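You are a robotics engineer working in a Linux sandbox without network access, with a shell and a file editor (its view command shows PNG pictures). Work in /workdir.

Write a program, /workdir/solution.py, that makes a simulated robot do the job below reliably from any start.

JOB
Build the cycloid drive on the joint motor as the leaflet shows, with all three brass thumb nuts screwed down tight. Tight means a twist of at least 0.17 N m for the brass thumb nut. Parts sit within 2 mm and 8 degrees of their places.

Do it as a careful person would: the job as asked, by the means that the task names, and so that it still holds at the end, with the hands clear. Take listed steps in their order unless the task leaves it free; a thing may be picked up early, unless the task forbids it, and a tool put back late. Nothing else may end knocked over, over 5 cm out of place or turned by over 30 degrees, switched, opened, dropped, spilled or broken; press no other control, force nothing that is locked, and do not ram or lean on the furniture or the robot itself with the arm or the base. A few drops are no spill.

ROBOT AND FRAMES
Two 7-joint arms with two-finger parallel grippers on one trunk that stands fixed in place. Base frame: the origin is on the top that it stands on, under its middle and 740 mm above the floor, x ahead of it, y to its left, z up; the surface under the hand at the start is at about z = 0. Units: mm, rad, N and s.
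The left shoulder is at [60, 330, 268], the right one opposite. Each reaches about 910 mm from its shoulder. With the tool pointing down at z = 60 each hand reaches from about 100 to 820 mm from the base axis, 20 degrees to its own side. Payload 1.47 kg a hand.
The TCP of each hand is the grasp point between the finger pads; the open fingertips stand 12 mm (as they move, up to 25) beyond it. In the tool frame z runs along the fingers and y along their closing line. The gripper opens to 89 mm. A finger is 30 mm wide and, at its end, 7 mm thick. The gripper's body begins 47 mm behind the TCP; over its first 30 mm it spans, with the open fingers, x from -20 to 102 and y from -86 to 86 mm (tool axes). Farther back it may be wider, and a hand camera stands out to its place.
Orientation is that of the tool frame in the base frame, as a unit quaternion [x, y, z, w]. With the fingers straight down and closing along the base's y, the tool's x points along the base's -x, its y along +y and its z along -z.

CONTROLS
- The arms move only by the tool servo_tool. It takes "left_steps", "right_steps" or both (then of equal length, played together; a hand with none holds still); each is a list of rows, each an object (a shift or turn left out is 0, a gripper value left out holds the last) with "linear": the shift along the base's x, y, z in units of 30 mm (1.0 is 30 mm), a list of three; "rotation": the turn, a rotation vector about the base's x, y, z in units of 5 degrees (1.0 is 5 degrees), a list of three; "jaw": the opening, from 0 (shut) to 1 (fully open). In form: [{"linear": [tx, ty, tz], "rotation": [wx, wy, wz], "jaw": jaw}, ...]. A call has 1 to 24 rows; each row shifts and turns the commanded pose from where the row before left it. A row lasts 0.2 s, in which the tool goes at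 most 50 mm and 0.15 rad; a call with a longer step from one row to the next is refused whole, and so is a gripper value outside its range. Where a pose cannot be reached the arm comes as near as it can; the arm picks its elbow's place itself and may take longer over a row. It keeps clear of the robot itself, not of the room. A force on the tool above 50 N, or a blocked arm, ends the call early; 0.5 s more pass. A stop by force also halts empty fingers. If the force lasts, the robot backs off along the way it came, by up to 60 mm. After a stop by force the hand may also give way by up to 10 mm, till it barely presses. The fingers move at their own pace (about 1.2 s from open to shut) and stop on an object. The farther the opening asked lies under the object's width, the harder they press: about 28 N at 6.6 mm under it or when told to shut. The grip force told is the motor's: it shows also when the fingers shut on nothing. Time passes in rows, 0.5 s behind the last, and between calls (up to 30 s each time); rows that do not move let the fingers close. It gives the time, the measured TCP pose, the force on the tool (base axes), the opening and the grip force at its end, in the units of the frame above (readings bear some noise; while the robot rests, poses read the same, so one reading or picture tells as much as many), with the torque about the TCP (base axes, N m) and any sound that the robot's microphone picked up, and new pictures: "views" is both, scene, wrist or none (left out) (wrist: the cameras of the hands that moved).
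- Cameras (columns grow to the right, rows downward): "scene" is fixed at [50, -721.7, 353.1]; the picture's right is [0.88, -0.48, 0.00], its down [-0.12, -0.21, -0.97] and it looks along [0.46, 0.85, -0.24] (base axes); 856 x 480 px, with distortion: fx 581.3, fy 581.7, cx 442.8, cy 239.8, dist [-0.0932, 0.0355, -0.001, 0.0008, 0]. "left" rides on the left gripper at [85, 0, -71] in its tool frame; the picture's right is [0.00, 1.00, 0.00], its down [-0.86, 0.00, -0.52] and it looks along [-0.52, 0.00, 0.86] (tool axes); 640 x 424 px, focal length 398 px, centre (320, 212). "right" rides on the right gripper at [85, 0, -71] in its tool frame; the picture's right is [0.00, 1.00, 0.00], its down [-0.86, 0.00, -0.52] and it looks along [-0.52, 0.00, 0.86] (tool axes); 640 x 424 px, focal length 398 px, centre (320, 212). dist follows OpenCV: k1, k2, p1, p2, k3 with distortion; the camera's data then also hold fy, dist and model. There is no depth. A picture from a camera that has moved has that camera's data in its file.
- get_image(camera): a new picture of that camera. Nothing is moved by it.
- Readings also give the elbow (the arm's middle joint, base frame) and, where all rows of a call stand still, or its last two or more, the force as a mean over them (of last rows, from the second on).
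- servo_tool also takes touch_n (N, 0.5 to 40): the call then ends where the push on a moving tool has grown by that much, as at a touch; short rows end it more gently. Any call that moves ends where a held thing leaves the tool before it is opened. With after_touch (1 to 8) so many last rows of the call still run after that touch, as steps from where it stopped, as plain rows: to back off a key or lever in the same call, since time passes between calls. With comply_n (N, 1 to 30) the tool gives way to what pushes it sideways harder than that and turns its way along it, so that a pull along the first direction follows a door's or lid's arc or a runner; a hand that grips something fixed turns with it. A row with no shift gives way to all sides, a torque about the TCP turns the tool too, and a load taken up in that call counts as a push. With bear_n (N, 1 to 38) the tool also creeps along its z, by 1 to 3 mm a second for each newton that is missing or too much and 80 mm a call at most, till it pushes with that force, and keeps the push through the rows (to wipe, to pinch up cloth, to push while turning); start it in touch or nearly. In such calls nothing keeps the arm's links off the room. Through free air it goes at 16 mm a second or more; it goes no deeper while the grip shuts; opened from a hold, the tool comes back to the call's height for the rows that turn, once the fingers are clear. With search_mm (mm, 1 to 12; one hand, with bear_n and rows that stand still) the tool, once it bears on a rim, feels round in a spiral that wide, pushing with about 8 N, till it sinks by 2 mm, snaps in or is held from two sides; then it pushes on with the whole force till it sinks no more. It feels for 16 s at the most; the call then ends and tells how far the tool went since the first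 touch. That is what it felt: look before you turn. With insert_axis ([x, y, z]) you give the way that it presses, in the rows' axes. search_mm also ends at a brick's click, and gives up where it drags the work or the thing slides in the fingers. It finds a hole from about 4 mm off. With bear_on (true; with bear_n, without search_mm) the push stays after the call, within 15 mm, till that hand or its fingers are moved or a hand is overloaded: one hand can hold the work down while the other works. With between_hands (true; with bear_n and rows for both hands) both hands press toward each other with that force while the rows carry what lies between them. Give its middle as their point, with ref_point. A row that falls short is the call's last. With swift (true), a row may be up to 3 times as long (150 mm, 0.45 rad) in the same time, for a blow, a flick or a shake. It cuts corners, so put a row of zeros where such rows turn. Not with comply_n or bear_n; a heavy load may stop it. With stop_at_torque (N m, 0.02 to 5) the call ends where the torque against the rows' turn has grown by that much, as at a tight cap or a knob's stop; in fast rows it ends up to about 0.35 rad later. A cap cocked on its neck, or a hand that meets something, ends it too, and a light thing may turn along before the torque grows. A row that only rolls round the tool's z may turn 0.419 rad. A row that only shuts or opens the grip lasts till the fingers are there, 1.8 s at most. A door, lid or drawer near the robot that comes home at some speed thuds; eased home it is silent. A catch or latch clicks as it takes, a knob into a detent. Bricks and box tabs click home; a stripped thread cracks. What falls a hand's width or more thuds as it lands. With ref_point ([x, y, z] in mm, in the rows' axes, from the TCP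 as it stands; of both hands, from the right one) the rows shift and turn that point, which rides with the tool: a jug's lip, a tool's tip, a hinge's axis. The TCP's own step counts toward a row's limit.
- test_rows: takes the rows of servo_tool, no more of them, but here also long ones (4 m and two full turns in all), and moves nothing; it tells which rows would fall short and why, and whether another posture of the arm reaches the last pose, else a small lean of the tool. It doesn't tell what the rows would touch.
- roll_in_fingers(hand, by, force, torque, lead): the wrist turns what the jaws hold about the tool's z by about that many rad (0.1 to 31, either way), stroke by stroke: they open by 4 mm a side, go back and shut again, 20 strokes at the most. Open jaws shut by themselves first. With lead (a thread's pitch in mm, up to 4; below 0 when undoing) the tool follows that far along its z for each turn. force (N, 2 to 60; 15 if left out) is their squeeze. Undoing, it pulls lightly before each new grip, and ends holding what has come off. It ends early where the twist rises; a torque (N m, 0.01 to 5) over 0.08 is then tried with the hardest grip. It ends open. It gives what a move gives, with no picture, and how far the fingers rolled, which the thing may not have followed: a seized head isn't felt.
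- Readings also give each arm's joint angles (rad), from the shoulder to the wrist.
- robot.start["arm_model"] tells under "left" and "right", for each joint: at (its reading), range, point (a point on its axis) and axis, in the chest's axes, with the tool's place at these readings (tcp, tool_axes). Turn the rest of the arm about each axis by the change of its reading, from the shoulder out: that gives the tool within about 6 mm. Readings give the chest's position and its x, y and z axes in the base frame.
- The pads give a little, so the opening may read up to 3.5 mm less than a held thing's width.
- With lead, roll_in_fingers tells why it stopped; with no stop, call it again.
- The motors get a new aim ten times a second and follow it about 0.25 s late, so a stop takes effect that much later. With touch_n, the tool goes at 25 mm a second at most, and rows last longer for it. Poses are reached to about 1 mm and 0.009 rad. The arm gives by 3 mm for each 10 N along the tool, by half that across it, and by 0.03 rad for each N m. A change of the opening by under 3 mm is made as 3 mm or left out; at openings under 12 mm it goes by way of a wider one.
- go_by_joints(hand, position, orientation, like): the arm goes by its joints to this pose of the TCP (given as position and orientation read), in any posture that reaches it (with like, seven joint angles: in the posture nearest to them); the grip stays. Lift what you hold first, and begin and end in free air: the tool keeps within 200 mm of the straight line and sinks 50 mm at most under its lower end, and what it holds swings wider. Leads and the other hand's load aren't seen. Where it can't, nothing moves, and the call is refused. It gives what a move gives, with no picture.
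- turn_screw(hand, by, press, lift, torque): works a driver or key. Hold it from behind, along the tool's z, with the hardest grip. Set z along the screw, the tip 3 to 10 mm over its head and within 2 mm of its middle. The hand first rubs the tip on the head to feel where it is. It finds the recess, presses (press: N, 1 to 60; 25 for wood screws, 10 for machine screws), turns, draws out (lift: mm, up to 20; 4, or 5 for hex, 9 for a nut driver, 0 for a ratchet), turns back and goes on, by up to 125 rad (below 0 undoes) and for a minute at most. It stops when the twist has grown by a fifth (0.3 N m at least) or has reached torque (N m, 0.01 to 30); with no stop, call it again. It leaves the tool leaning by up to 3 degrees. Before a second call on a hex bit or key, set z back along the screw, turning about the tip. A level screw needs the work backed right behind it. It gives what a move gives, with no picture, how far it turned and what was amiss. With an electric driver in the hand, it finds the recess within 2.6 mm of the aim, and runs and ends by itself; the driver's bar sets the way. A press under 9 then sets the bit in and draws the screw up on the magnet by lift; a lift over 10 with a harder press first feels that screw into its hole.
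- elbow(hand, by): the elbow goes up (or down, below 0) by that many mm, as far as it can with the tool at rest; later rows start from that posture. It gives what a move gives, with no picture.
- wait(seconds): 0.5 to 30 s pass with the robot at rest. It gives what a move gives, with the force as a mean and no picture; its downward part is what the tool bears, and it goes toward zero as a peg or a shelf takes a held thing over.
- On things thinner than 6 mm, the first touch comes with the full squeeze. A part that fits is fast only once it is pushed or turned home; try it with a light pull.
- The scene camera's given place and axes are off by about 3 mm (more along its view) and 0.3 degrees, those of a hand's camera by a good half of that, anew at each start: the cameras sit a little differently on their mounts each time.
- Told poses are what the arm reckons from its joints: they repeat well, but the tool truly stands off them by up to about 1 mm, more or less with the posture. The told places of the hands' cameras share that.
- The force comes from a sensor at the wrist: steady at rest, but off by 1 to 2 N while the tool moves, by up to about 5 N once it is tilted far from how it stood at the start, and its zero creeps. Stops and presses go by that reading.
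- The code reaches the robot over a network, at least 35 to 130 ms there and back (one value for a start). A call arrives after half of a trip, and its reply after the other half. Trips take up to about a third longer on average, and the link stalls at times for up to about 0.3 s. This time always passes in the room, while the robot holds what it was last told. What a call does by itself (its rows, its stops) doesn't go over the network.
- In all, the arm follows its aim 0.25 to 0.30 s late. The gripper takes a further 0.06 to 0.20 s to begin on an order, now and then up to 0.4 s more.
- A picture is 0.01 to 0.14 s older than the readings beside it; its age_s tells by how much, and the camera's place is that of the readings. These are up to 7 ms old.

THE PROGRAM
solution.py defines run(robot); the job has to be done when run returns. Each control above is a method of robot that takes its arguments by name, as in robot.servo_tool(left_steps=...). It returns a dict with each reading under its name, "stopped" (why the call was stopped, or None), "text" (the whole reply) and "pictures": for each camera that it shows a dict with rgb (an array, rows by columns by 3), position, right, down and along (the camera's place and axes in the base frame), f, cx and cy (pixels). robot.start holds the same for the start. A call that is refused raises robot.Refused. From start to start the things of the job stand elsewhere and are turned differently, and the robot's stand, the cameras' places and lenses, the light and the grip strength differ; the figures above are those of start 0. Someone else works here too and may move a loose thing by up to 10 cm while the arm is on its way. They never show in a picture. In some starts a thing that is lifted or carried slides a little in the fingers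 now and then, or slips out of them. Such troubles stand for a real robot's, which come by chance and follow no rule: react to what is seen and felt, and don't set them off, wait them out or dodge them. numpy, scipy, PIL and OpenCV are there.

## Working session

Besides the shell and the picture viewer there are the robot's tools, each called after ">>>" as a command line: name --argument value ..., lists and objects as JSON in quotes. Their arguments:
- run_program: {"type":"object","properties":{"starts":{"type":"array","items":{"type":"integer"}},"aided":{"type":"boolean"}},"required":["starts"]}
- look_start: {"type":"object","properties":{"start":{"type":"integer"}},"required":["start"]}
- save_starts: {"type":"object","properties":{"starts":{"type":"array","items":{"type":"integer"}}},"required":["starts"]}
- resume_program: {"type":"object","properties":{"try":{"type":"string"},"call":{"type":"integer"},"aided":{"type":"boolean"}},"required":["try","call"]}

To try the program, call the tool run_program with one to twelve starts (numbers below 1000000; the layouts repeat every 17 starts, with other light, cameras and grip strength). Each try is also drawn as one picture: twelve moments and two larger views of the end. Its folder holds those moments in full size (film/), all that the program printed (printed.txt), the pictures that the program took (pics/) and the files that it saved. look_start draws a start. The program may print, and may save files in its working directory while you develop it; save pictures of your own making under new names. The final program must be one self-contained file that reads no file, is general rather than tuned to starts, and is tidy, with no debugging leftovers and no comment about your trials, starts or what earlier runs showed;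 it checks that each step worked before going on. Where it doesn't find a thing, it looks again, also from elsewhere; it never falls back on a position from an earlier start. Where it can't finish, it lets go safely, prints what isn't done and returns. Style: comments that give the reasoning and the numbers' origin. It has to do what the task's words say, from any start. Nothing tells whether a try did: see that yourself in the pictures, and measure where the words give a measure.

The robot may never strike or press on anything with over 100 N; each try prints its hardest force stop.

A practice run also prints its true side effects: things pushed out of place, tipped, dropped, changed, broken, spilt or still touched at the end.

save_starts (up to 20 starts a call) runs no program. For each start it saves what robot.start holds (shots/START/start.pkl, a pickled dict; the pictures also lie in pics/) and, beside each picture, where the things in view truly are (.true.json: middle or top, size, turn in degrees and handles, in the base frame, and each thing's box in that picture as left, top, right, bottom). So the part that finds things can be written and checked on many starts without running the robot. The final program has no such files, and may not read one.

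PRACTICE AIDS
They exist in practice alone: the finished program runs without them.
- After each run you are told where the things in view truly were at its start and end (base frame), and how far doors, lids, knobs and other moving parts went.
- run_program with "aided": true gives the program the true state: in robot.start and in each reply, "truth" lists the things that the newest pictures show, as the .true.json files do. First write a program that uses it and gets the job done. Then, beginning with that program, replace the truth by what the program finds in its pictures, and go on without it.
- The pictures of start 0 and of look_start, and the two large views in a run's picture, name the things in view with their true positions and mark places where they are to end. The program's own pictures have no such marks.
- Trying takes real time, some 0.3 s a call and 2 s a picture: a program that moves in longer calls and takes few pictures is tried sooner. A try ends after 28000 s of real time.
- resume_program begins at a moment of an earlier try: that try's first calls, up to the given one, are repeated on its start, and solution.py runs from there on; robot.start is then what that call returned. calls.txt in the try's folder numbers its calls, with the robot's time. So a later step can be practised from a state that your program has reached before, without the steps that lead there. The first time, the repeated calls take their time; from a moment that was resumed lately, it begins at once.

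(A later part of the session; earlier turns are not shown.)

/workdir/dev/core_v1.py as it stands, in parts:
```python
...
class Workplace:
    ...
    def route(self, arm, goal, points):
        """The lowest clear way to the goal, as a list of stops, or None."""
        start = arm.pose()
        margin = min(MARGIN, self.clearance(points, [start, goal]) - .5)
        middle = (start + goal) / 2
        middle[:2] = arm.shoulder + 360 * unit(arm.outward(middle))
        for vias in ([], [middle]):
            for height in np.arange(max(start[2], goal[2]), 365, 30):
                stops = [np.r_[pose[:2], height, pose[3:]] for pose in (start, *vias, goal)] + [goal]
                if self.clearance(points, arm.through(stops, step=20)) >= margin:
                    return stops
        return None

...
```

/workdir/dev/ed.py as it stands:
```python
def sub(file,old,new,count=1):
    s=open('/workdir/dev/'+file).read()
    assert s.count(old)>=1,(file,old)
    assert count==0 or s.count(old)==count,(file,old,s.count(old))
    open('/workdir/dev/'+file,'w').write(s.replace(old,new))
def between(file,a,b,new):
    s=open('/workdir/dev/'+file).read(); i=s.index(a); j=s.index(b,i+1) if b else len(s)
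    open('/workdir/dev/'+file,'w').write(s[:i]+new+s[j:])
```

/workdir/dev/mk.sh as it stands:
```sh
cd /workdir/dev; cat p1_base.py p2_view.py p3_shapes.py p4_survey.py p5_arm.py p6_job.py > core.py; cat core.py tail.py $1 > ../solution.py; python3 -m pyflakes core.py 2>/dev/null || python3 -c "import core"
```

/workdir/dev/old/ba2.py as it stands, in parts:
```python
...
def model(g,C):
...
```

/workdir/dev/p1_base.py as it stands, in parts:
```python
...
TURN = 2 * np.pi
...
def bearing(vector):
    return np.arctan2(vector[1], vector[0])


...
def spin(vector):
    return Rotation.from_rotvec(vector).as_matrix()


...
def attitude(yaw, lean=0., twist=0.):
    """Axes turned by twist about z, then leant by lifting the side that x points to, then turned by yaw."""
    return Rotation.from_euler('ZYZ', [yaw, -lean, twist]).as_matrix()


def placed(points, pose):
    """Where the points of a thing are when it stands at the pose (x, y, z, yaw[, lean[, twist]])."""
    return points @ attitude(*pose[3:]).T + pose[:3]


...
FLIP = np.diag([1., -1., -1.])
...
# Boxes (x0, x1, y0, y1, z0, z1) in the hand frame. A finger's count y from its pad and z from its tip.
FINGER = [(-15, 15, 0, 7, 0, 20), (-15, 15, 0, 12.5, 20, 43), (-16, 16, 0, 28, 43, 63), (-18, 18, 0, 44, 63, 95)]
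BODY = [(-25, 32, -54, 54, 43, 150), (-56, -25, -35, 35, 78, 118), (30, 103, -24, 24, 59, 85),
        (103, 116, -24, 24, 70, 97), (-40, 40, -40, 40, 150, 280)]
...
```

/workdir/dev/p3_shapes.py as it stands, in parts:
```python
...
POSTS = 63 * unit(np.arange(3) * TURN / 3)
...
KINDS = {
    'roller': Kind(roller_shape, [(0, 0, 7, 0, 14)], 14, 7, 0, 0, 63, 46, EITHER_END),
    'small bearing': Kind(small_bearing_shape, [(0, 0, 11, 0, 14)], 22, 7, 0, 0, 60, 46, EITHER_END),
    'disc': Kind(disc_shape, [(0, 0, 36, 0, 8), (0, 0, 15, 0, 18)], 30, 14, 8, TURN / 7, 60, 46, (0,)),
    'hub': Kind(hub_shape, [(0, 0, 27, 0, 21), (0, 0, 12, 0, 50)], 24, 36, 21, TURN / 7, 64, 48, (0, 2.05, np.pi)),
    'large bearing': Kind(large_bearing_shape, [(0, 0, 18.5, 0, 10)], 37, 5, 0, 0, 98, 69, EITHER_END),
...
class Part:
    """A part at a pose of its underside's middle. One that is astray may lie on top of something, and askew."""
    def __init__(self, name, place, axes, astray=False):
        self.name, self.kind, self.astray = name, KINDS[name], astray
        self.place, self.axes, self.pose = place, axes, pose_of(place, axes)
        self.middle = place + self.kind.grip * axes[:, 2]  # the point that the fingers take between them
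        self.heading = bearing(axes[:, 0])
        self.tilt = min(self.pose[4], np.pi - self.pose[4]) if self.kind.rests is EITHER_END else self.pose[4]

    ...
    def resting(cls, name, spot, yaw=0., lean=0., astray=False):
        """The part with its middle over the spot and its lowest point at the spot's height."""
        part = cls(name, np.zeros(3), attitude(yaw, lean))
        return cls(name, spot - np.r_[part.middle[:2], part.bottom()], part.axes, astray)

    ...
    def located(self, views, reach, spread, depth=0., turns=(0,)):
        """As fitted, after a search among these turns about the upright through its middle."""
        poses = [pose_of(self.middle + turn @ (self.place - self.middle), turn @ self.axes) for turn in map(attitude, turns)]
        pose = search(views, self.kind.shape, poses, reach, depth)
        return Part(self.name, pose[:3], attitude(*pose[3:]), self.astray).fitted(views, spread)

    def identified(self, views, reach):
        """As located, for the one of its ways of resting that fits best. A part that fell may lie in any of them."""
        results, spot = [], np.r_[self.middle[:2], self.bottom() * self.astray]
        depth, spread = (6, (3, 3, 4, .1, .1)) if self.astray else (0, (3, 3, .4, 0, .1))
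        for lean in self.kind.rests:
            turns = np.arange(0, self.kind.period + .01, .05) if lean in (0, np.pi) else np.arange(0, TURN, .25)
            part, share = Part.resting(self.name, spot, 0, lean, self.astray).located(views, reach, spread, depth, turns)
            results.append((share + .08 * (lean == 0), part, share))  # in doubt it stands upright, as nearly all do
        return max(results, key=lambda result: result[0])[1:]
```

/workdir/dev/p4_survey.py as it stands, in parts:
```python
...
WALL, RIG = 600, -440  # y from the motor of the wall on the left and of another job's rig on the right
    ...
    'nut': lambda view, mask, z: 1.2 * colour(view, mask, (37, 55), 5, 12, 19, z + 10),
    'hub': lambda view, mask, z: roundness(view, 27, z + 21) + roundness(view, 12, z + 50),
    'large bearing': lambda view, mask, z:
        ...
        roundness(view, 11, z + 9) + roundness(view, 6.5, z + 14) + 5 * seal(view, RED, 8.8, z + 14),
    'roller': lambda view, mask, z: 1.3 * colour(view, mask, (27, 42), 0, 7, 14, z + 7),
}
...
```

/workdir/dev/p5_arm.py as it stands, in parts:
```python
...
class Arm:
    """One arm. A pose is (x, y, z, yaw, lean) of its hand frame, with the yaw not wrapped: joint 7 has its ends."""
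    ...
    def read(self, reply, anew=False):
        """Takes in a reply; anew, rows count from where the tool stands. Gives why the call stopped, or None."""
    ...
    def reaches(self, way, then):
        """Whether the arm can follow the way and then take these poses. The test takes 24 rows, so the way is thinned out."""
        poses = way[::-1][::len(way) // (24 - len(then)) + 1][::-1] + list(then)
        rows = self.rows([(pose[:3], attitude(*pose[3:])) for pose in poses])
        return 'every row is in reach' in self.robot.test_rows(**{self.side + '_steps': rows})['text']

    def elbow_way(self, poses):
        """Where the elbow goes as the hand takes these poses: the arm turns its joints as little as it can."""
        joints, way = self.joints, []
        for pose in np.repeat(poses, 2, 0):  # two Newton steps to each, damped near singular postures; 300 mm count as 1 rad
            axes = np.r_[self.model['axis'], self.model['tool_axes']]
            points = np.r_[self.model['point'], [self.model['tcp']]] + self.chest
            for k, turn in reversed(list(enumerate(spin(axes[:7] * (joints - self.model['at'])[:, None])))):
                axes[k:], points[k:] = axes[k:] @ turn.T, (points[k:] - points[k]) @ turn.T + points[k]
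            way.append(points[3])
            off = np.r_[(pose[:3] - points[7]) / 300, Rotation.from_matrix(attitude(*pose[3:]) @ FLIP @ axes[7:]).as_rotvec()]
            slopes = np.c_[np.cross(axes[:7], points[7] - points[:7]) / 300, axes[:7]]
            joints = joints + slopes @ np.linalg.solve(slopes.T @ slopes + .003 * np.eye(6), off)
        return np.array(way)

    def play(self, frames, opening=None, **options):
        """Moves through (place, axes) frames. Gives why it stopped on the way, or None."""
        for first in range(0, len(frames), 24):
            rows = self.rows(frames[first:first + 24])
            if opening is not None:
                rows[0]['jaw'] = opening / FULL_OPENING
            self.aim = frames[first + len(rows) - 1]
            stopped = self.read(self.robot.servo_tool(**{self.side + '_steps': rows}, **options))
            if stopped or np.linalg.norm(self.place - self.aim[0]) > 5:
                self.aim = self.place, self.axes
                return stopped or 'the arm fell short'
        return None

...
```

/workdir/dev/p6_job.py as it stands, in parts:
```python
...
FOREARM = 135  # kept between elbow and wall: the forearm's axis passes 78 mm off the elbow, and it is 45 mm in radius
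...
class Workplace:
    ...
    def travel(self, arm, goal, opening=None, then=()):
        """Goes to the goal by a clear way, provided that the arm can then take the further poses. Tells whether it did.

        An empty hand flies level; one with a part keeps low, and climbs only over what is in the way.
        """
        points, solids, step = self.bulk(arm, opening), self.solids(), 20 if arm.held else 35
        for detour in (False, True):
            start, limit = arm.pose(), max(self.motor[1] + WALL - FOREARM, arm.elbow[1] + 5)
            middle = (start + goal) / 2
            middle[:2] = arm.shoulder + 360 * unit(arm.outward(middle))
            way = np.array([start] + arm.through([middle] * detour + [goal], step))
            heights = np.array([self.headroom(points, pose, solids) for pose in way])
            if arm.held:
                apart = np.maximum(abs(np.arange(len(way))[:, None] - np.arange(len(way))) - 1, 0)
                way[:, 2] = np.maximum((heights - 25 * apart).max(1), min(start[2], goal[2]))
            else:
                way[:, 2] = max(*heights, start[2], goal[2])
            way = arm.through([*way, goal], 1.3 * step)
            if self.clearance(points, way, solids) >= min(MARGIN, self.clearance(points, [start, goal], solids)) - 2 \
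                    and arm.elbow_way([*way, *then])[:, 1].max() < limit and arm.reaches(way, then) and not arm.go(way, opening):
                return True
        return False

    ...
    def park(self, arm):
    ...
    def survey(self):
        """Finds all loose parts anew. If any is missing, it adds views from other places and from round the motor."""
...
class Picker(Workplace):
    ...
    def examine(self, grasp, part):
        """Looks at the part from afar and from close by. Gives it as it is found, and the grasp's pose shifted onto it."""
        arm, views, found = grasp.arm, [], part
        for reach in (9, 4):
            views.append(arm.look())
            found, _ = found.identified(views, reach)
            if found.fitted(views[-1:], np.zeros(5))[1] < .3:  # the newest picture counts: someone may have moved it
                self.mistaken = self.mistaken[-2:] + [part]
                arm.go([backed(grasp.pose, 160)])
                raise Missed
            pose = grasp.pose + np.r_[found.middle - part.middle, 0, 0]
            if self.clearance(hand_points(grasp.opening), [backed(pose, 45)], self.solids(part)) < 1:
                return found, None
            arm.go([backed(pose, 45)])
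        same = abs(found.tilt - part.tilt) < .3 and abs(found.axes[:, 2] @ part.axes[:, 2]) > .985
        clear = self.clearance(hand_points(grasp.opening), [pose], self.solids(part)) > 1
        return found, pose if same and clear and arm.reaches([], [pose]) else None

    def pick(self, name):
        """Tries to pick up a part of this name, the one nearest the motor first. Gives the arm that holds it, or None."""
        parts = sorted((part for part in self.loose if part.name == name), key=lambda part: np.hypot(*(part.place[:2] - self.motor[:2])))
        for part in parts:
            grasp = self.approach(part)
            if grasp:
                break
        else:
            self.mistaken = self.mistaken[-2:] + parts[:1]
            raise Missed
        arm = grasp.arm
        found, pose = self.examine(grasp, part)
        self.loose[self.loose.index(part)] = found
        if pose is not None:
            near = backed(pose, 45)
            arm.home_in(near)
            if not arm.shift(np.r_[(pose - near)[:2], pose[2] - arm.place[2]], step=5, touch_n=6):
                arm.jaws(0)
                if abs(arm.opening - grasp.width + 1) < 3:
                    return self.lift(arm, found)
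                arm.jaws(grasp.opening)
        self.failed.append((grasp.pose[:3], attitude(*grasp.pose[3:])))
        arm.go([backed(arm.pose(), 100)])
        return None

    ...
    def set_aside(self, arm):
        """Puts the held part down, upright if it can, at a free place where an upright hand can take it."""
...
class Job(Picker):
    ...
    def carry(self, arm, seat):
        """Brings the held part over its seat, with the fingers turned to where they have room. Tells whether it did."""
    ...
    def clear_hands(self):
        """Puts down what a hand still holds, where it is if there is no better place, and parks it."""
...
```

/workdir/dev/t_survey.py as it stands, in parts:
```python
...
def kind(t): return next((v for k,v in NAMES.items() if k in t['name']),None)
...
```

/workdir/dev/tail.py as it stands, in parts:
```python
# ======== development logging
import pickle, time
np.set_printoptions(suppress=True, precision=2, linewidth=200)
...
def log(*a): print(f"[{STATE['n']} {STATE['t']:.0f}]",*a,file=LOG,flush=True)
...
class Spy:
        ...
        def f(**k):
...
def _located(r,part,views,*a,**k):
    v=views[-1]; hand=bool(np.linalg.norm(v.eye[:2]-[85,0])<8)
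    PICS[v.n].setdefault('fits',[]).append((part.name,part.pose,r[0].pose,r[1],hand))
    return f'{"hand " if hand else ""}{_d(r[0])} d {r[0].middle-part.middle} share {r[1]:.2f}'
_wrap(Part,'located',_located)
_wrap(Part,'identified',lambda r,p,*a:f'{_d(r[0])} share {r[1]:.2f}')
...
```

>>> run_program --starts '[7]'

```text
start 7: the program ran to its end; ended at 94 s after 93 calls; force stops 0; side effects: none; picture: runs/029_start7/film.png
truly, at the start (base frame, mm): bronze roller middle [513.0, 153.0, 7.0], turned 140.0 degrees; bronze roller middle [417.0, 346.0, 7.0], turned 89.0 degrees; bronze roller middle [234.0, 119.0, 7.0], turned 41.0 degrees; bronze roller middle [316.0, 421.0, 7.0], turned 105.0 degrees; bronze roller middle [449.0, 231.0, 7.0], turned -173.0 degrees; bronze roller middle [158.0, 63.0, 7.0], turned 61.0 degrees; bronze roller middle [505.0, 92.0, 7.0], turned -112.0 degrees; small bearing middle [459.0, 21.0, 7.0], turned 28.0 degrees; large bearing middle [382.0, -236.0, 5.0], turned -10.0 degrees; lobed disc middle [501.0, -83.0, 9.0], turned 169.0 degrees; output hub middle [400.0, -108.0, 25.0], turned 35.0 degrees; three-armed cover middle [246.0, -39.0, 9.0], turned -100.0 degrees; brass thumb nut middle [463.0, 287.0, 7.0], turned -166.0 degrees; brass thumb nut middle [505.0, 6.0, 7.0], turned 107.0 degrees; brass thumb nut middle [297.0, 303.0, 7.0], turned 42.0 degrees; cycloid drive leaflet middle [664.0, 130.0, 133.0], turned -90.0 degrees
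truly, at the end (base frame, mm): bronze roller middle [513.0, 153.0, 7.0], turned 140.0 degrees; bronze roller middle [417.0, 346.0, 7.0], turned 89.0 degrees; bronze roller middle [234.0, 119.0, 7.0], turned 41.0 degrees; bronze roller middle [316.0, 421.0, 7.0], turned 105.0 degrees; bronze roller middle [449.0, 231.0, 7.0], turned -173.0 degrees; bronze roller middle [158.0, 63.0, 7.0], turned 61.0 degrees; bronze roller middle [505.0, 92.0, 7.0], turned -112.0 degrees; small bearing middle [459.0, 21.0, 7.0], turned 28.0 degrees; large bearing middle [382.0, -236.0, 5.0], turned -10.0 degrees; lobed disc middle [501.0, -83.0, 9.0], turned 169.0 degrees; output hub middle [400.0, -108.0, 25.0], turned 35.0 degrees; three-armed cover middle [246.0, -39.0, 9.0], turned -100.0 degrees; brass thumb nut middle [463.0, 287.0, 7.0], turned -166.0 degrees; brass thumb nut middle [505.0, 6.0, 7.0], turned 107.0 degrees; brass thumb nut middle [297.0, 303.0, 7.0], turned 42.0 degrees
```

```bash
cd /workdir; grep -v go_by runs/029_start7/log.txt | cut -c1-300
```

```text
[7 12] [379.86, 280.93, 34.28, -0.32, 0.5] {'stopped': None, 'text': 'every row is in reach', 'every row is in reach': '', 'pictures': {}}
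[17 20]     [307. 305. 286.] [-161.  154.  363.] [-3.  4.  2.] [-0.62 -1.41  0.3   2.85  0.68  1.37 -0.87] 0.8 None
[18 20]     [307. 305. 249.] [-168.  155.  345.] [ 1. -0.  0.] [-0.59 -1.48  0.36  2.96  0.74  1.32 -0.89] 0.8 None
[19 21]     [307. 305. 212.] [-179.  165.  333.] [-2.  5.  4.] [-0.53 -1.51  0.43  3.07  0.81  1.25 -0.88] 0.8 None
[20 24]     [307. 305. 175.] [-154.  535.  240.] [ 35. 359. -80.] [ 0.63 -1.78 -0.88  3.16 -1.02  1.29  0.33] 2.3 None
[21 24]     [322. 300. 146.] [-108.  563.  192.] [ 49.  29. -75.] [ 0.78 -1.9  -1.18  3.16 -1.39  1.44  0.45] 0.8 None
[22 25]     [337. 296. 116.] [-105.  574.  221.] [ 3.  6. 14.] [ 0.8  -1.77 -1.38  3.15 -1.61  1.32  0.49] 0.8 None
[23 26]     [352. 290.  87.] [-83. 591. 255.] [ 6.  5. 18.] [ 0.89 -1.62 -1.55  3.1  -1.81  1.19  0.57] 0.9 None
[27 33] [234, 120, 28, 0, 0] {'stopped': None, 'text': 'every row is in reach', 'every row is in reach': '', 'pictures': {}}
[40 44]     [234. 120. 317.] [-146.  155.  393.] [ 1. -2. -0.] [-0.58 -1.27  0.7   2.31  0.72  1.92 -0.04] 0.8 None
[41 44]     [233. 120. 274.] [-158.  155.  371.] [-1.  1.  0.] [-0.55 -1.34  0.77  2.43  0.79  1.86 -0.05] 0.8 None
[42 45]     [234. 120. 231.] [-167.  157.  351.] [-0.  1.  0.] [-0.51 -1.4   0.85  2.54  0.87  1.8  -0.06] 0.8 None
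[43 46]     [234. 120. 188.] [-176.  160.  333.] [-0.  0.  0.] [-0.47 -1.45  0.96  2.63  0.97  1.74 -0.06] 0.8 None
[44 47]     [234. 120. 155.] [-181.  163.  321.] [-0. -0. -0.] [-0.45 -1.48  1.06  2.69  1.07  1.7  -0.06] 0.8 None
[45 48]     [234. 120. 122.] [-186.  167.  311.] [-1.  0.  0.] [-0.42 -1.49  1.17  2.75  1.17  1.65 -0.06] 1.0 None
[46 48]     [234. 120.  88.] [-189.  170.  303.] [-1.  0.  0.] [-0.4  -1.5   1.29  2.79  1.29  1.6  -0.06] 0.8 None
[50 54] [200, 250, 28, 0.5, 0] {'stopped': None, 'text': 'every row is in reach', 'every row is in reach': '', 'pictures': {}}
[61 62]     [199. 250. 317.] [-125.  111.  348.] [-1.  0. -1.] [-0.79 -1.46  0.43  2.5   0.48  2.04 -0.01] 0.8 None
[62 63]     [200. 250. 274.] [-135.  110.  317.] [-2.  1. -2.] [-0.76 -1.56  0.5   2.63  0.55  2.   -0.01] 0.8 None
[63 64]     [200. 250. 231.] [-163.  136.  304.] [-21.  24.  17.] [-0.62 -1.6   0.56  2.77  0.6   1.91  0.08] 0.9 None
[64 65]     [199. 250. 188.] [-205.  205.  320.] [-34.  62.  45.] [-0.34 -1.54  0.59  2.92  0.6   1.72  0.28] 1.1 None
[65 66]     [200. 250. 155.] [-213.  219.  308.] [-1.  5.  2.] [-0.27 -1.57  0.69  3.02  0.69  1.67  0.3 ] 0.8 None
[66 68]     [200. 250. 122.] [-213.  353.  383.] [  7. 121.  85.] [ 0.17 -1.33  0.45  3.15  0.45  1.33  0.66] 1.4 None
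[67 68] play the arm fell short [199.7 249.8 121.4]
[67 68]     [200. 250. 121.] [-214.  354.  381.] [ -5. -10.  -9.] [ 0.17 -1.34  0.45  3.15  0.45  1.33  0.67] 0.7 the arm fell short
[71 74] [150, 239, 28, -0.8, -0.45] {'stopped': None, 'text': 'every row is in reach', 'every row is in reach': '', 'pictures': {}}
[85 85]     [198. 189. 284.] [-130.  201.  457.] [1. 3. 3.] [-0.43 -1.    0.82  2.34  0.36  1.95 -0.74] 0.8 None
[86 86]     [198. 189. 248.] [-137.  196.  447.] [ 0. -3. -2.] [-0.43 -1.03  0.88  2.44  0.42  1.88 -0.75] 0.8 None
[87 87]     [199. 189. 209.] [-140.  194.  442.] [ 1. -1.  1.] [-0.42 -1.04  0.95  2.52  0.48  1.79 -0.74] 0.8 None
[88 88]     [198. 189. 172.] [-141.  193.  440.] [1. 1. 2.] [-0.41 -1.04  1.04  2.6   0.56  1.7  -0.73] 0.8 None
[89 88]     [188. 200. 142.] [-150.  197.  432.] [-0. -0. -0.] [-0.38 -1.06  1.09  2.69  0.62  1.64 -0.74] 0.7 None
[90 89]     [178. 210. 112.] [-156.  204.  430.] [1. 2. 4.] [-0.34 -1.06  1.14  2.77  0.68  1.57 -0.73] 0.8 None
[91 90]     [168. 221.  82.] [-160.  208.  427.] [ 1. -2. -1.] [-0.31 -1.06  1.22  2.85  0.77  1.5  -0.74] 0.8 None
[93 94] cpu 0 elbow y (591.2, 23, [352.3, 290.1, 86.7])
```

```bash
cd /workdir/dev; cat > e.py <<'E'
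from ed import *
sub('p1_base.py',"(-16, 16, 0, 28, 43, 63), (-18, 18, 0, 44, 63, 95)]","(-16, 16, 0, 31, 43, 56), (-17, 17, 0, 55, 56, 95)]")
sub('p1_base.py',"(30, 103, -24, 24, 59, 85)","(30, 103, -24, 24, 56, 85)")
between('p5_arm.py',"    def elbow_way","    def play",'''    def behaves(self, poses, most_y):
        """Whether the elbow stays under this y on the way, and no joint meets its end: there the elbow would jump round.

        The arm turns its joints as little as it can, so its way is foreseen by the pseudo-inverse of its model.
        """
        joints, (low, high) = self.joints, np.transpose(self.model['range']) + [[.06], [-.06]]
        for pose in np.repeat(poses, 2, 0):  # two Newton steps to each, damped near singular postures
            axes = np.r_[self.model['axis'], self.model['tool_axes']]
            points = np.r_[self.model['point'], [self.model['tcp']]] + self.chest
            for k, turn in reversed(list(enumerate(spin(axes[:7] * (joints - self.model['at'])[:, None])))):
                axes[k:], points[k:] = axes[k:] @ turn.T, (points[k:] - points[k]) @ turn.T + points[k]
            turn = Rotation.from_matrix(attitude(*pose[3:]) @ FLIP @ axes[7:]).as_rotvec()
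            slopes = np.c_[np.cross(axes[:7], points[7] - points[:7]) / 300, axes[:7]]  # 300 mm count as 1 rad
            joints = joints + slopes @ np.linalg.solve(slopes.T @ slopes + .003 * np.eye(6), np.r_[(pose[:3] - points[7]) / 300, turn])
            beyond = abs(joints - joints.clip(low, high)) > abs(self.joints - self.joints.clip(low, high)) + .01
            if beyond.any() or points[3, 1] > max(most_y, self.elbow[1] + 5):
                return False
        return True

''')
sub('p6_job.py',"start, limit = arm.pose(), max(self.motor[1] + WALL - FOREARM, arm.elbow[1] + 5)","start = arm.pose()")
sub('p6_job.py',"""                    and arm.elbow_way([*way, *then])[:, 1].max() < limit and arm.reaches(way, then) and not""","""                    and arm.behaves([*way, *then], self.motor[1] + WALL - FOREARM) \\
                    and arm.reaches(way, then) and not""")
# order of the survey
s=open('p4_survey.py').read(); i=s.index("    'roller': lambda"); j=s.index("}",i); r=s[i:j]; s=s[:i]+s[j:]; s=s.replace("    'hub': lambda",r+"    'hub': lambda"); open('p4_survey.py','w').write(s)
between('p3_shapes.py',"        for lean in self.kind.rests:\n            turns","        return max(results",'''        for lean in self.kind.rests:
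            # On its side a roller looks much the same a quarter turn on, so each quarter gets a fit of its own.
            for turns in [np.arange(0, self.kind.period + .01, .05)] if lean in (0, np.pi) else np.arange(24).reshape(4, 6) * TURN / 24:
                part, share = Part.resting(self.name, spot, 0, lean, self.astray).located(views, reach, spread, depth, turns)
                results.append((share + .08 * (lean == 0), part, share))  # in doubt it stands upright, as nearly all do
''')
sub('p3_shapes.py',"        self.heading = bearing(axes[:, 0])\n","        self.heading, self.views = bearing(axes[:, 0]), []  # close views of it, as long as nothing has touched it\n")
sub('p6_job.py',"arm, views, found = grasp.arm, [], part","arm, views, found = grasp.arm, part.views[-2:], part")
sub('p6_job.py',"""        self.loose[self.loose.index(part)] = found
        if pose is not None:
""","""        self.loose[self.loose.index(part)] = found
        if pose is not None:
            found.views = []
""")
sub('p6_job.py',"""            pose = grasp.pose + np.r_[found.middle - part.middle, 0, 0]
""","""            pose, found.views = grasp.pose + np.r_[found.middle - part.middle, 0, 0], views
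""")
sub('tail.py',"""    PICS[v.n].setdefault('fits',[]).append((part.name,part.pose,r[0].pose,r[1],hand))
""","""    PICS[v.n].setdefault('fits',[]).append((part.name,part.pose,r[0].pose,r[1],hand))
    if sys._getframe(2).f_code.co_name=='identified': return None
""")
sub('tail.py',"import pickle, time","import pickle, time, sys")
E
python3 e.py; cat > exp_drops.py <<'E'
RNG=np.random.default_rng(int(time.time()*1000)%2**32); _play=Arm.play; ARMED={'on':False}
def play(self,frames,opening=None,**o):
    if not(ARMED['on'] and self.held): return _play(self,frames,opening,**o)
    ARMED['on']=False; name=self.held.name; self.held=None
    d=np.cumsum(np.linalg.norm(np.diff([self.place]+[f[0] for f in frames],axis=0),axis=1)); k=int(np.searchsorted(d,RNG.uniform(30,min(240,d[-1]))))
    if k>1: _play(self,frames[:k-1])
    _play(self,frames[max(k-1,0):k+1],opening=self.span+8); log('DROPPED',name,self.place); self.aim=self.place,self.axes
    raise Missed
Arm.play=play
def _run(robot):
    j=Job(robot)
    for a in j.arms[::-1]: j.park(a)
    j.survey()
    for name in ('small bearing','large bearing','hub','disc','nut','cover'):
        try:
            for _ in range(4):
                arm=j.pick(name)
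                if arm: break
            if not arm: continue
            ARMED['on']=True
            j.carry(arm,Part(name,placed(np.r_[POSTS[RNG.integers(3)]*(name=='nut'),KINDS[name].seat],arm.motor),attitude(0)))
            log('no drop'); ARMED['on']=False; j.set_aside(arm)
        except Missed:
            if name in('large bearing','disc','cover'):
                j.survey(); log('SURVEYED')
            else: j.park(j.busy)
        except Trouble: break
    j.clear_hands()
E
sh mk.sh exp_drops.py
```

```text
(no output)
```

>>> run_program --starts '[12,13,15,16]' --aided true

```text
start 12: the program crashed; ended at 433 s after 307 calls; force stops 0; side effects: none; picture: runs/030_start12/film.png
truly, at the start (base frame, mm): bronze roller middle [417.0, 260.0, 7.0], turned -24.0 degrees; bronze roller middle [312.0, 120.0, 7.0], turned -155.0 degrees; bronze roller middle [495.0, 371.0, 7.0], turned 143.0 degrees; bronze roller middle [209.0, 362.0, 7.0], turned 113.0 degrees; bronze roller middle [444.0, -99.0, 7.0], turned 76.0 degrees; bronze roller middle [162.0, 182.0, 7.0], turned -133.0 degrees; bronze roller middle [351.0, 426.0, 7.0], turned 135.0 degrees; small bearing middle [86.0, -27.0, 7.0], turned 41.0 degrees; large bearing middle [169.0, 24.0, 5.0], turned 65.0 degrees; lobed disc middle [443.0, 32.0, 9.0], turned -87.0 degrees; output hub middle [160.0, -224.0, 25.0], turned 165.0 degrees; three-armed cover middle [336.0, -223.0, 9.0], turned 84.0 degrees; brass thumb nut middle [350.0, 248.0, 7.0], turned 38.0 degrees; brass thumb nut middle [372.0, 151.0, 7.0], turned 80.0 degrees; brass thumb nut middle [251.0, 242.0, 7.0], turned -25.0 degrees; cycloid drive leaflet middle [619.0, -7.0, 133.0], turned -89.0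 degrees
truly, at the end (base frame, mm): bronze roller middle [312.0, 120.0, 7.0], turned -155.0 degrees; bronze roller middle [209.0, 362.0, 7.0], turned 113.0 degrees; bronze roller middle [444.0, -99.0, 7.0], turned 76.0 degrees; bronze roller middle [162.0, 182.0, 7.0], turned -133.0 degrees; bronze roller middle [351.0, 426.0, 7.0], turned 135.0 degrees; small bearing middle [220.0, -13.0, 13.0], turned 77.0 degrees; large bearing middle [163.0, 11.0, 5.0], turned 51.0 degrees; lobed disc middle [420.0, 18.0, 9.0], turned -84.0 degrees; output hub middle [360.0, -87.0, 25.0], turned -117.0 degrees; three-armed cover middle [336.0, -223.0, 9.0], turned 84.0 degrees; brass thumb nut middle [350.0, 248.0, 7.0], turned 38.0 degrees; brass thumb nut middle [373.0, 142.0, 7.0], turned 62.0 degrees; brass thumb nut middle [251.0, 242.0, 7.0], turned -25.0 degrees; cycloid drive leaflet middle [619.0, -7.0, 133.0], turned -89.0 degrees
Traceback (most recent call last):
  File "solution.py", line 1361, in run
    try: _run(Spy(robot))
         ~~~~^^^^^^^^^^^^
  File "solution.py", line 1385, in _run
    j.carry(arm,Part(name,placed(np.r_[POSTS[RNG.integers(3)]*(name=='nut'),KINDS[name].seat],arm.motor),attitude(0)))
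    ~~~~~~~^^^^^^^^^^^^^^^^^^^^^^^^^^^^^^^^^^^^^^^^^^^^^^^^^^^^^^^^^^^^^^^^^^^^^^^^^^^^^^^^^^^^^^^^^^^^^^^^^^^^^^^^^^^
  File "solution.py", line 1307, in g
    try: r=f(*a,**k)
           ~^^^^^^^^
  File "solution.py", line 1179, in carry
    if self.travel(arm, raised(down, over), then=[down]):
       ~~~~~~~~~~~^^^^^^^^^^^^^^^^^^^^^^^^^^^^^^^^^^^^^^
  File "solution.py", line 1307, in g
    try: r=f(*a,**k)
           ~^^^^^^^^
  File "solution.py", line 878, in travel
    and arm.reaches(way, then) and not arm.go(way, opening):
                                       ~~~~~~^^^^^^^^^^^^^^
  File "solution.py", line 752, in go
    return self.play([(pose[:3], attitude(*pose[3:])) for pose in self.through(stops, step)], opening, **options)
           ~~~~~~~~~^^^^^^^^^^^^^^^^^^^^^^^^^^^^^^^^^^^^^^^^^^^^^^^^^^^^^^^^^^^^^^^^^^^^^^^^^^^^^^^^^^^^^^^^^^^^^
  File "solution.py", line 1371, in play
    _play(self,frames[max(k-1,0):k+1],opening=self.span+8); log('DROPPED',name,self.place); self.aim=self.place,self.axes
    ~~~~~^^^^^^^^^^^^^^^^^^^^^^^^^^^^^^^^^^^^^^^^^^^^^^^^^
  File "solution.py", line 1307, in g
    try: r=f(*a,**k)
           ~^^^^^^^^
  File "solution.py", line 745, in play
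    stopped = self.read(self.robot.servo_tool(**{self.side + '_steps': rows}, **options))
                        ~~~~~~~~~~~~~~~~~~~~~^^^^^^^^^^^^^^^^^^^^^^^^^^^^^^^^^^^^^^^^^^^
  File "solution.py", line 1320, in f
    try: o=getattr(s.r,n)(**k)
           ~~~~~~~~~~~~~~^^^^^
Refused: row 1 steps farther than a row can; nothing moved

start 13: the program ran to its end; ended at 470 s after 308 calls; force stops 0; side effects: none; picture: runs/030_start13/film.png
truly, at the start (base frame, mm): bronze roller middle [229.0, 239.0, 7.0], turned 33.0 degrees; bronze roller middle [405.0, -196.0, 7.0], turned -73.0 degrees; bronze roller middle [397.0, 27.0, 7.0], turned -38.0 degrees; bronze roller middle [442.0, 121.0, 7.0], turned 74.0 degrees; bronze roller middle [226.0, -145.0, 7.0], turned 162.0 degrees; bronze roller middle [305.0, 168.0, 7.0], turned -155.0 degrees; bronze roller middle [345.0, 205.0, 7.0], turned 18.0 degrees; bronze roller middle [125.0, 135.0, 7.0], turned 129.0 degrees; small bearing middle [152.0, 3.0, 7.0], turned -133.0 degrees; large bearing middle [253.0, 50.0, 5.0], turned -134.0 degrees; lobed disc middle [487.0, -63.0, 9.0], turned 62.0 degrees; output hub middle [495.0, -291.0, 25.0], turned -57.0 degrees; three-armed cover middle [286.0, -241.0, 9.0], turned -175.0 degrees; brass thumb nut middle [157.0, 58.0, 7.0], turned 35.0 degrees; brass thumb nut middle [299.0, 227.0, 7.0], turned 91.0 degrees; brass thumb nut middle [447.0, 304.0, 7.0], turned 85.0 degrees
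truly, at the end (base frame, mm): bronze roller middle [229.0, 239.0, 7.0], turned 33.0 degrees; bronze roller middle [405.0, -196.0, 7.0], turned -73.0 degrees; bronze roller middle [442.0, 121.0, 7.0], turned 74.0 degrees; bronze roller middle [226.0, -145.0, 7.0], turned 162.0 degrees; bronze roller middle [305.0, 168.0, 7.0], turned -155.0 degrees; bronze roller middle [345.0, 205.0, 7.0], turned 18.0 degrees; bronze roller middle [125.0, 135.0, 7.0], turned 129.0 degrees; small bearing middle [230.0, -12.0, 7.0], turned -133.0 degrees; large bearing middle [268.0, 31.0, 5.0], turned -128.0 degrees; lobed disc middle [454.0, -62.0, 9.0], turned 62.0 degrees; output hub middle [540.0, -265.0, 22.0], turned -157.0 degrees; three-armed cover middle [333.0, -123.0, 62.0], turned 161.0 degrees; brass thumb nut middle [192.0, 33.0, 7.0], turned 32.0 degrees; brass thumb nut middle [299.0, 227.0, 7.0], turned 91.0 degrees; brass thumb nut middle [447.0, 304.0, 7.0], turned 85.0 degrees

start 15: the program ran to its end; ended at 387 s after 269 calls; force stops 0; side effects: none; picture: runs/030_start15/film.png
truly, at the start (base frame, mm): bronze roller middle [164.0, 229.0, 7.0], turned 7.0 degrees; bronze roller middle [440.0, 46.0, 7.0], turned 155.0 degrees; bronze roller middle [562.0, 344.0, 7.0], turned 116.0 degrees; bronze roller middle [437.0, 408.0, 7.0], turned -35.0 degrees; bronze roller middle [344.0, 260.0, 7.0], turned 118.0 degrees; bronze roller middle [441.0, 110.0, 7.0], turned -166.0 degrees; bronze roller middle [394.0, 248.0, 7.0], turned -65.0 degrees; bronze roller middle [277.0, 483.0, 7.0], turned -99.0 degrees; small bearing middle [478.0, -8.0, 7.0], turned 13.0 degrees; large bearing middle [377.0, -107.0, 5.0], turned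 -30.0 degrees; lobed disc middle [212.0, -53.0, 9.0], turned 162.0 degrees; output hub middle [284.0, -158.0, 25.0], turned -24.0 degrees; three-armed cover middle [455.0, -243.0, 9.0], turned 159.0 degrees; brass thumb nut middle [295.0, 276.0, 7.0], turned -165.0 degrees; brass thumb nut middle [384.0, 424.0, 7.0], turned -76.0 degrees; brass thumb nut middle [266.0, 424.0, 7.0], turned 41.0 degrees
truly, at the end (base frame, mm): bronze roller middle [164.0, 229.0, 7.0], turned 7.0 degrees; bronze roller middle [440.0, 46.0, 7.0], turned 155.0 degrees; bronze roller middle [562.0, 344.0, 7.0], turned 116.0 degrees; bronze roller middle [344.0, 260.0, 7.0], turned 118.0 degrees; bronze roller middle [441.0, 110.0, 7.0], turned -166.0 degrees; bronze roller middle [394.0, 248.0, 7.0], turned -65.0 degrees; bronze roller middle [277.0, 483.0, 7.0], turned -99.0 degrees; small bearing middle [476.0, 82.0, 7.0], turned 18.0 degrees; large bearing middle [392.0, -24.0, 5.0], turned -5.0 degrees; lobed disc middle [231.0, -32.0, 9.0], turned 164.0 degrees; output hub middle [442.0, -99.0, 22.0], turned 145.0 degrees; three-armed cover middle [427.0, -75.0, 46.0], turned 156.0 degrees; brass thumb nut middle [307.0, 176.0, 7.0], turned 177.0 degrees; brass thumb nut middle [384.0, 424.0, 7.0], turned -76.0 degrees; brass thumb nut middle [266.0, 424.0, 7.0], turned 41.0 degrees; cycloid drive leaflet middle [636.0, 82.0, 133.0], turned -96.0 degrees

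start 16: the program ran to its end; ended at 528 s after 362 calls; force stops 0; side effects: none; picture: runs/030_start16/film.png
truly, at the start (base frame, mm): bronze roller middle [409.0, 46.0, 7.0], turned 67.0 degrees; bronze roller middle [246.0, 265.0, 7.0], turned 33.0 degrees; bronze roller middle [365.0, 129.0, 7.0], turned 121.0 degrees; bronze roller middle [400.0, 123.0, 7.0], turned -152.0 degrees; bronze roller middle [293.0, 108.0, 7.0], turned 3.0 degrees; bronze roller middle [373.0, 53.0, 7.0], turned 10.0 degrees; bronze roller middle [201.0, 16.0, 7.0], turned 90.0 degrees; bronze roller middle [520.0, 43.0, 7.0], turned -154.0 degrees; small bearing middle [206.0, -135.0, 7.0], turned -44.0 degrees; large bearing middle [179.0, -239.0, 5.0], turned 169.0 degrees; lobed disc middle [329.0, -267.0, 9.0], turned -43.0 degrees; output hub middle [508.0, -76.0, 25.0], turned -37.0 degrees; three-armed cover middle [476.0, -285.0, 9.0], turned -98.0 degrees; brass thumb nut middle [148.0, -39.0, 7.0], turned -5.0 degrees; brass thumb nut middle [341.0, 211.0, 7.0], turned 142.0 degrees; brass thumb nut middle [421.0, 242.0, 7.0], turned 160.0 degrees
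truly, at the end (base frame, mm): bronze roller middle [409.0, 46.0, 7.0], turned 67.0 degrees; bronze roller middle [246.0, 265.0, 7.0], turned 33.0 degrees; bronze roller middle [365.0, 129.0, 7.0], turned 121.0 degrees; bronze roller middle [400.0, 123.0, 7.0], turned -152.0 degrees; bronze roller middle [293.0, 108.0, 7.0], turned 3.0 degrees; bronze roller middle [373.0, 53.0, 7.0], turned 10.0 degrees; bronze roller middle [201.0, 16.0, 7.0], turned 90.0 degrees; bronze roller middle [520.0, 43.0, 7.0], turned -154.0 degrees; small bearing middle [238.0, -111.0, 7.0], turned -44.0 degrees; large bearing middle [253.0, -177.0, 19.0], turned 163.0 degrees; lobed disc middle [342.0, -220.0, 9.0], turned -37.0 degrees; output hub middle [557.0, 17.0, 28.0], turned -63.0 degrees; three-armed cover middle [455.0, -221.0, 9.0], turned -97.0 degrees; brass thumb nut middle [253.0, -116.0, 16.0], turned -159.0 degrees; brass thumb nut middle [341.0, 211.0, 7.0], turned 142.0 degrees; brass thumb nut middle [421.0, 242.0, 7.0], turned 160.0 degrees
```

```bash
cd /workdir/dev; ls; wc -l p*.py; cat mk.sh brief.sh; ls /workdir; ls /workdir/* -d
```

```text
base2.py
brief.sh
core.py
core_v1.py
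dv.py
e.py
ed.py
exp_drops.py
exp_e2.py
exp_e3.py
exp_elbow.py
exp_hub.py
exp_probe.py
exp_reach.py
exp_settle.py
exp_small.py
exp_stress.py
exp_survey.py
ik.py
layouts.pkl
mk.sh
model5.py
o1.txt
o2.txt
old
p1_base.py
p2_view.py
p3_shapes.py
p4_survey.py
p5_arm.py
p6_job.py
sheet.py
t1.py
t2.py
t_cal.py
t_cal2.py
t_dims.py
t_elbow.py
t_elbow2.py
t_elbow3.py
t_elbow4.py
t_elbow5.py
t_fit.py
t_survey.py
tail.py
  120 p1_base.py
   61 p2_view.py
  325 p3_shapes.py
  141 p4_survey.py
  146 p5_arm.py
  503 p6_job.py
 1296 total
cd /workdir/dev; cat p1_base.py p2_view.py p3_shapes.py p4_survey.py p5_arm.py p6_job.py > core.py; cat core.py tail.py $1 > ../solution.py; python3 -m pyflakes core.py 2>/dev/null || python3 -c "import core"
for d in "$@"; do echo "== $d"; grep -v "   test" /workdir/runs/$d/log.txt | awk '
/calibrate/ {if (ENVIRON["CAL"]) print substr($0,1,150); next}
/sort_out/ {print $1,$2,$3,$4; next}
/left the tool|DROPPED|False|RAISED|REFUSED|REPLAN|NONE|set_aside|hunt|pick None|cpu|fell short|sound|blocked|above 50/ {print substr($0,1,190); next}
/roll_in/ {s=$0; sub(/\{.*\}/,"",s); if (ENVIRON["ROLL"]) print substr(s,1,200); next}
/ identified | located hand/ {if ($NF<0.5) print substr($0,1,150); next}
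/search_mm/ {n++}
/go_by_joints/ {g++}
END {print "searches",n+0,"joints",g+0}'; done
dev
layouts.txt
pics
runs
shots
solution.py
start0
/workdir/dev
/workdir/layouts.txt
/workdir/pics
/workdir/runs
/workdir/shots
/workdir/solution.py
/workdir/start0
```

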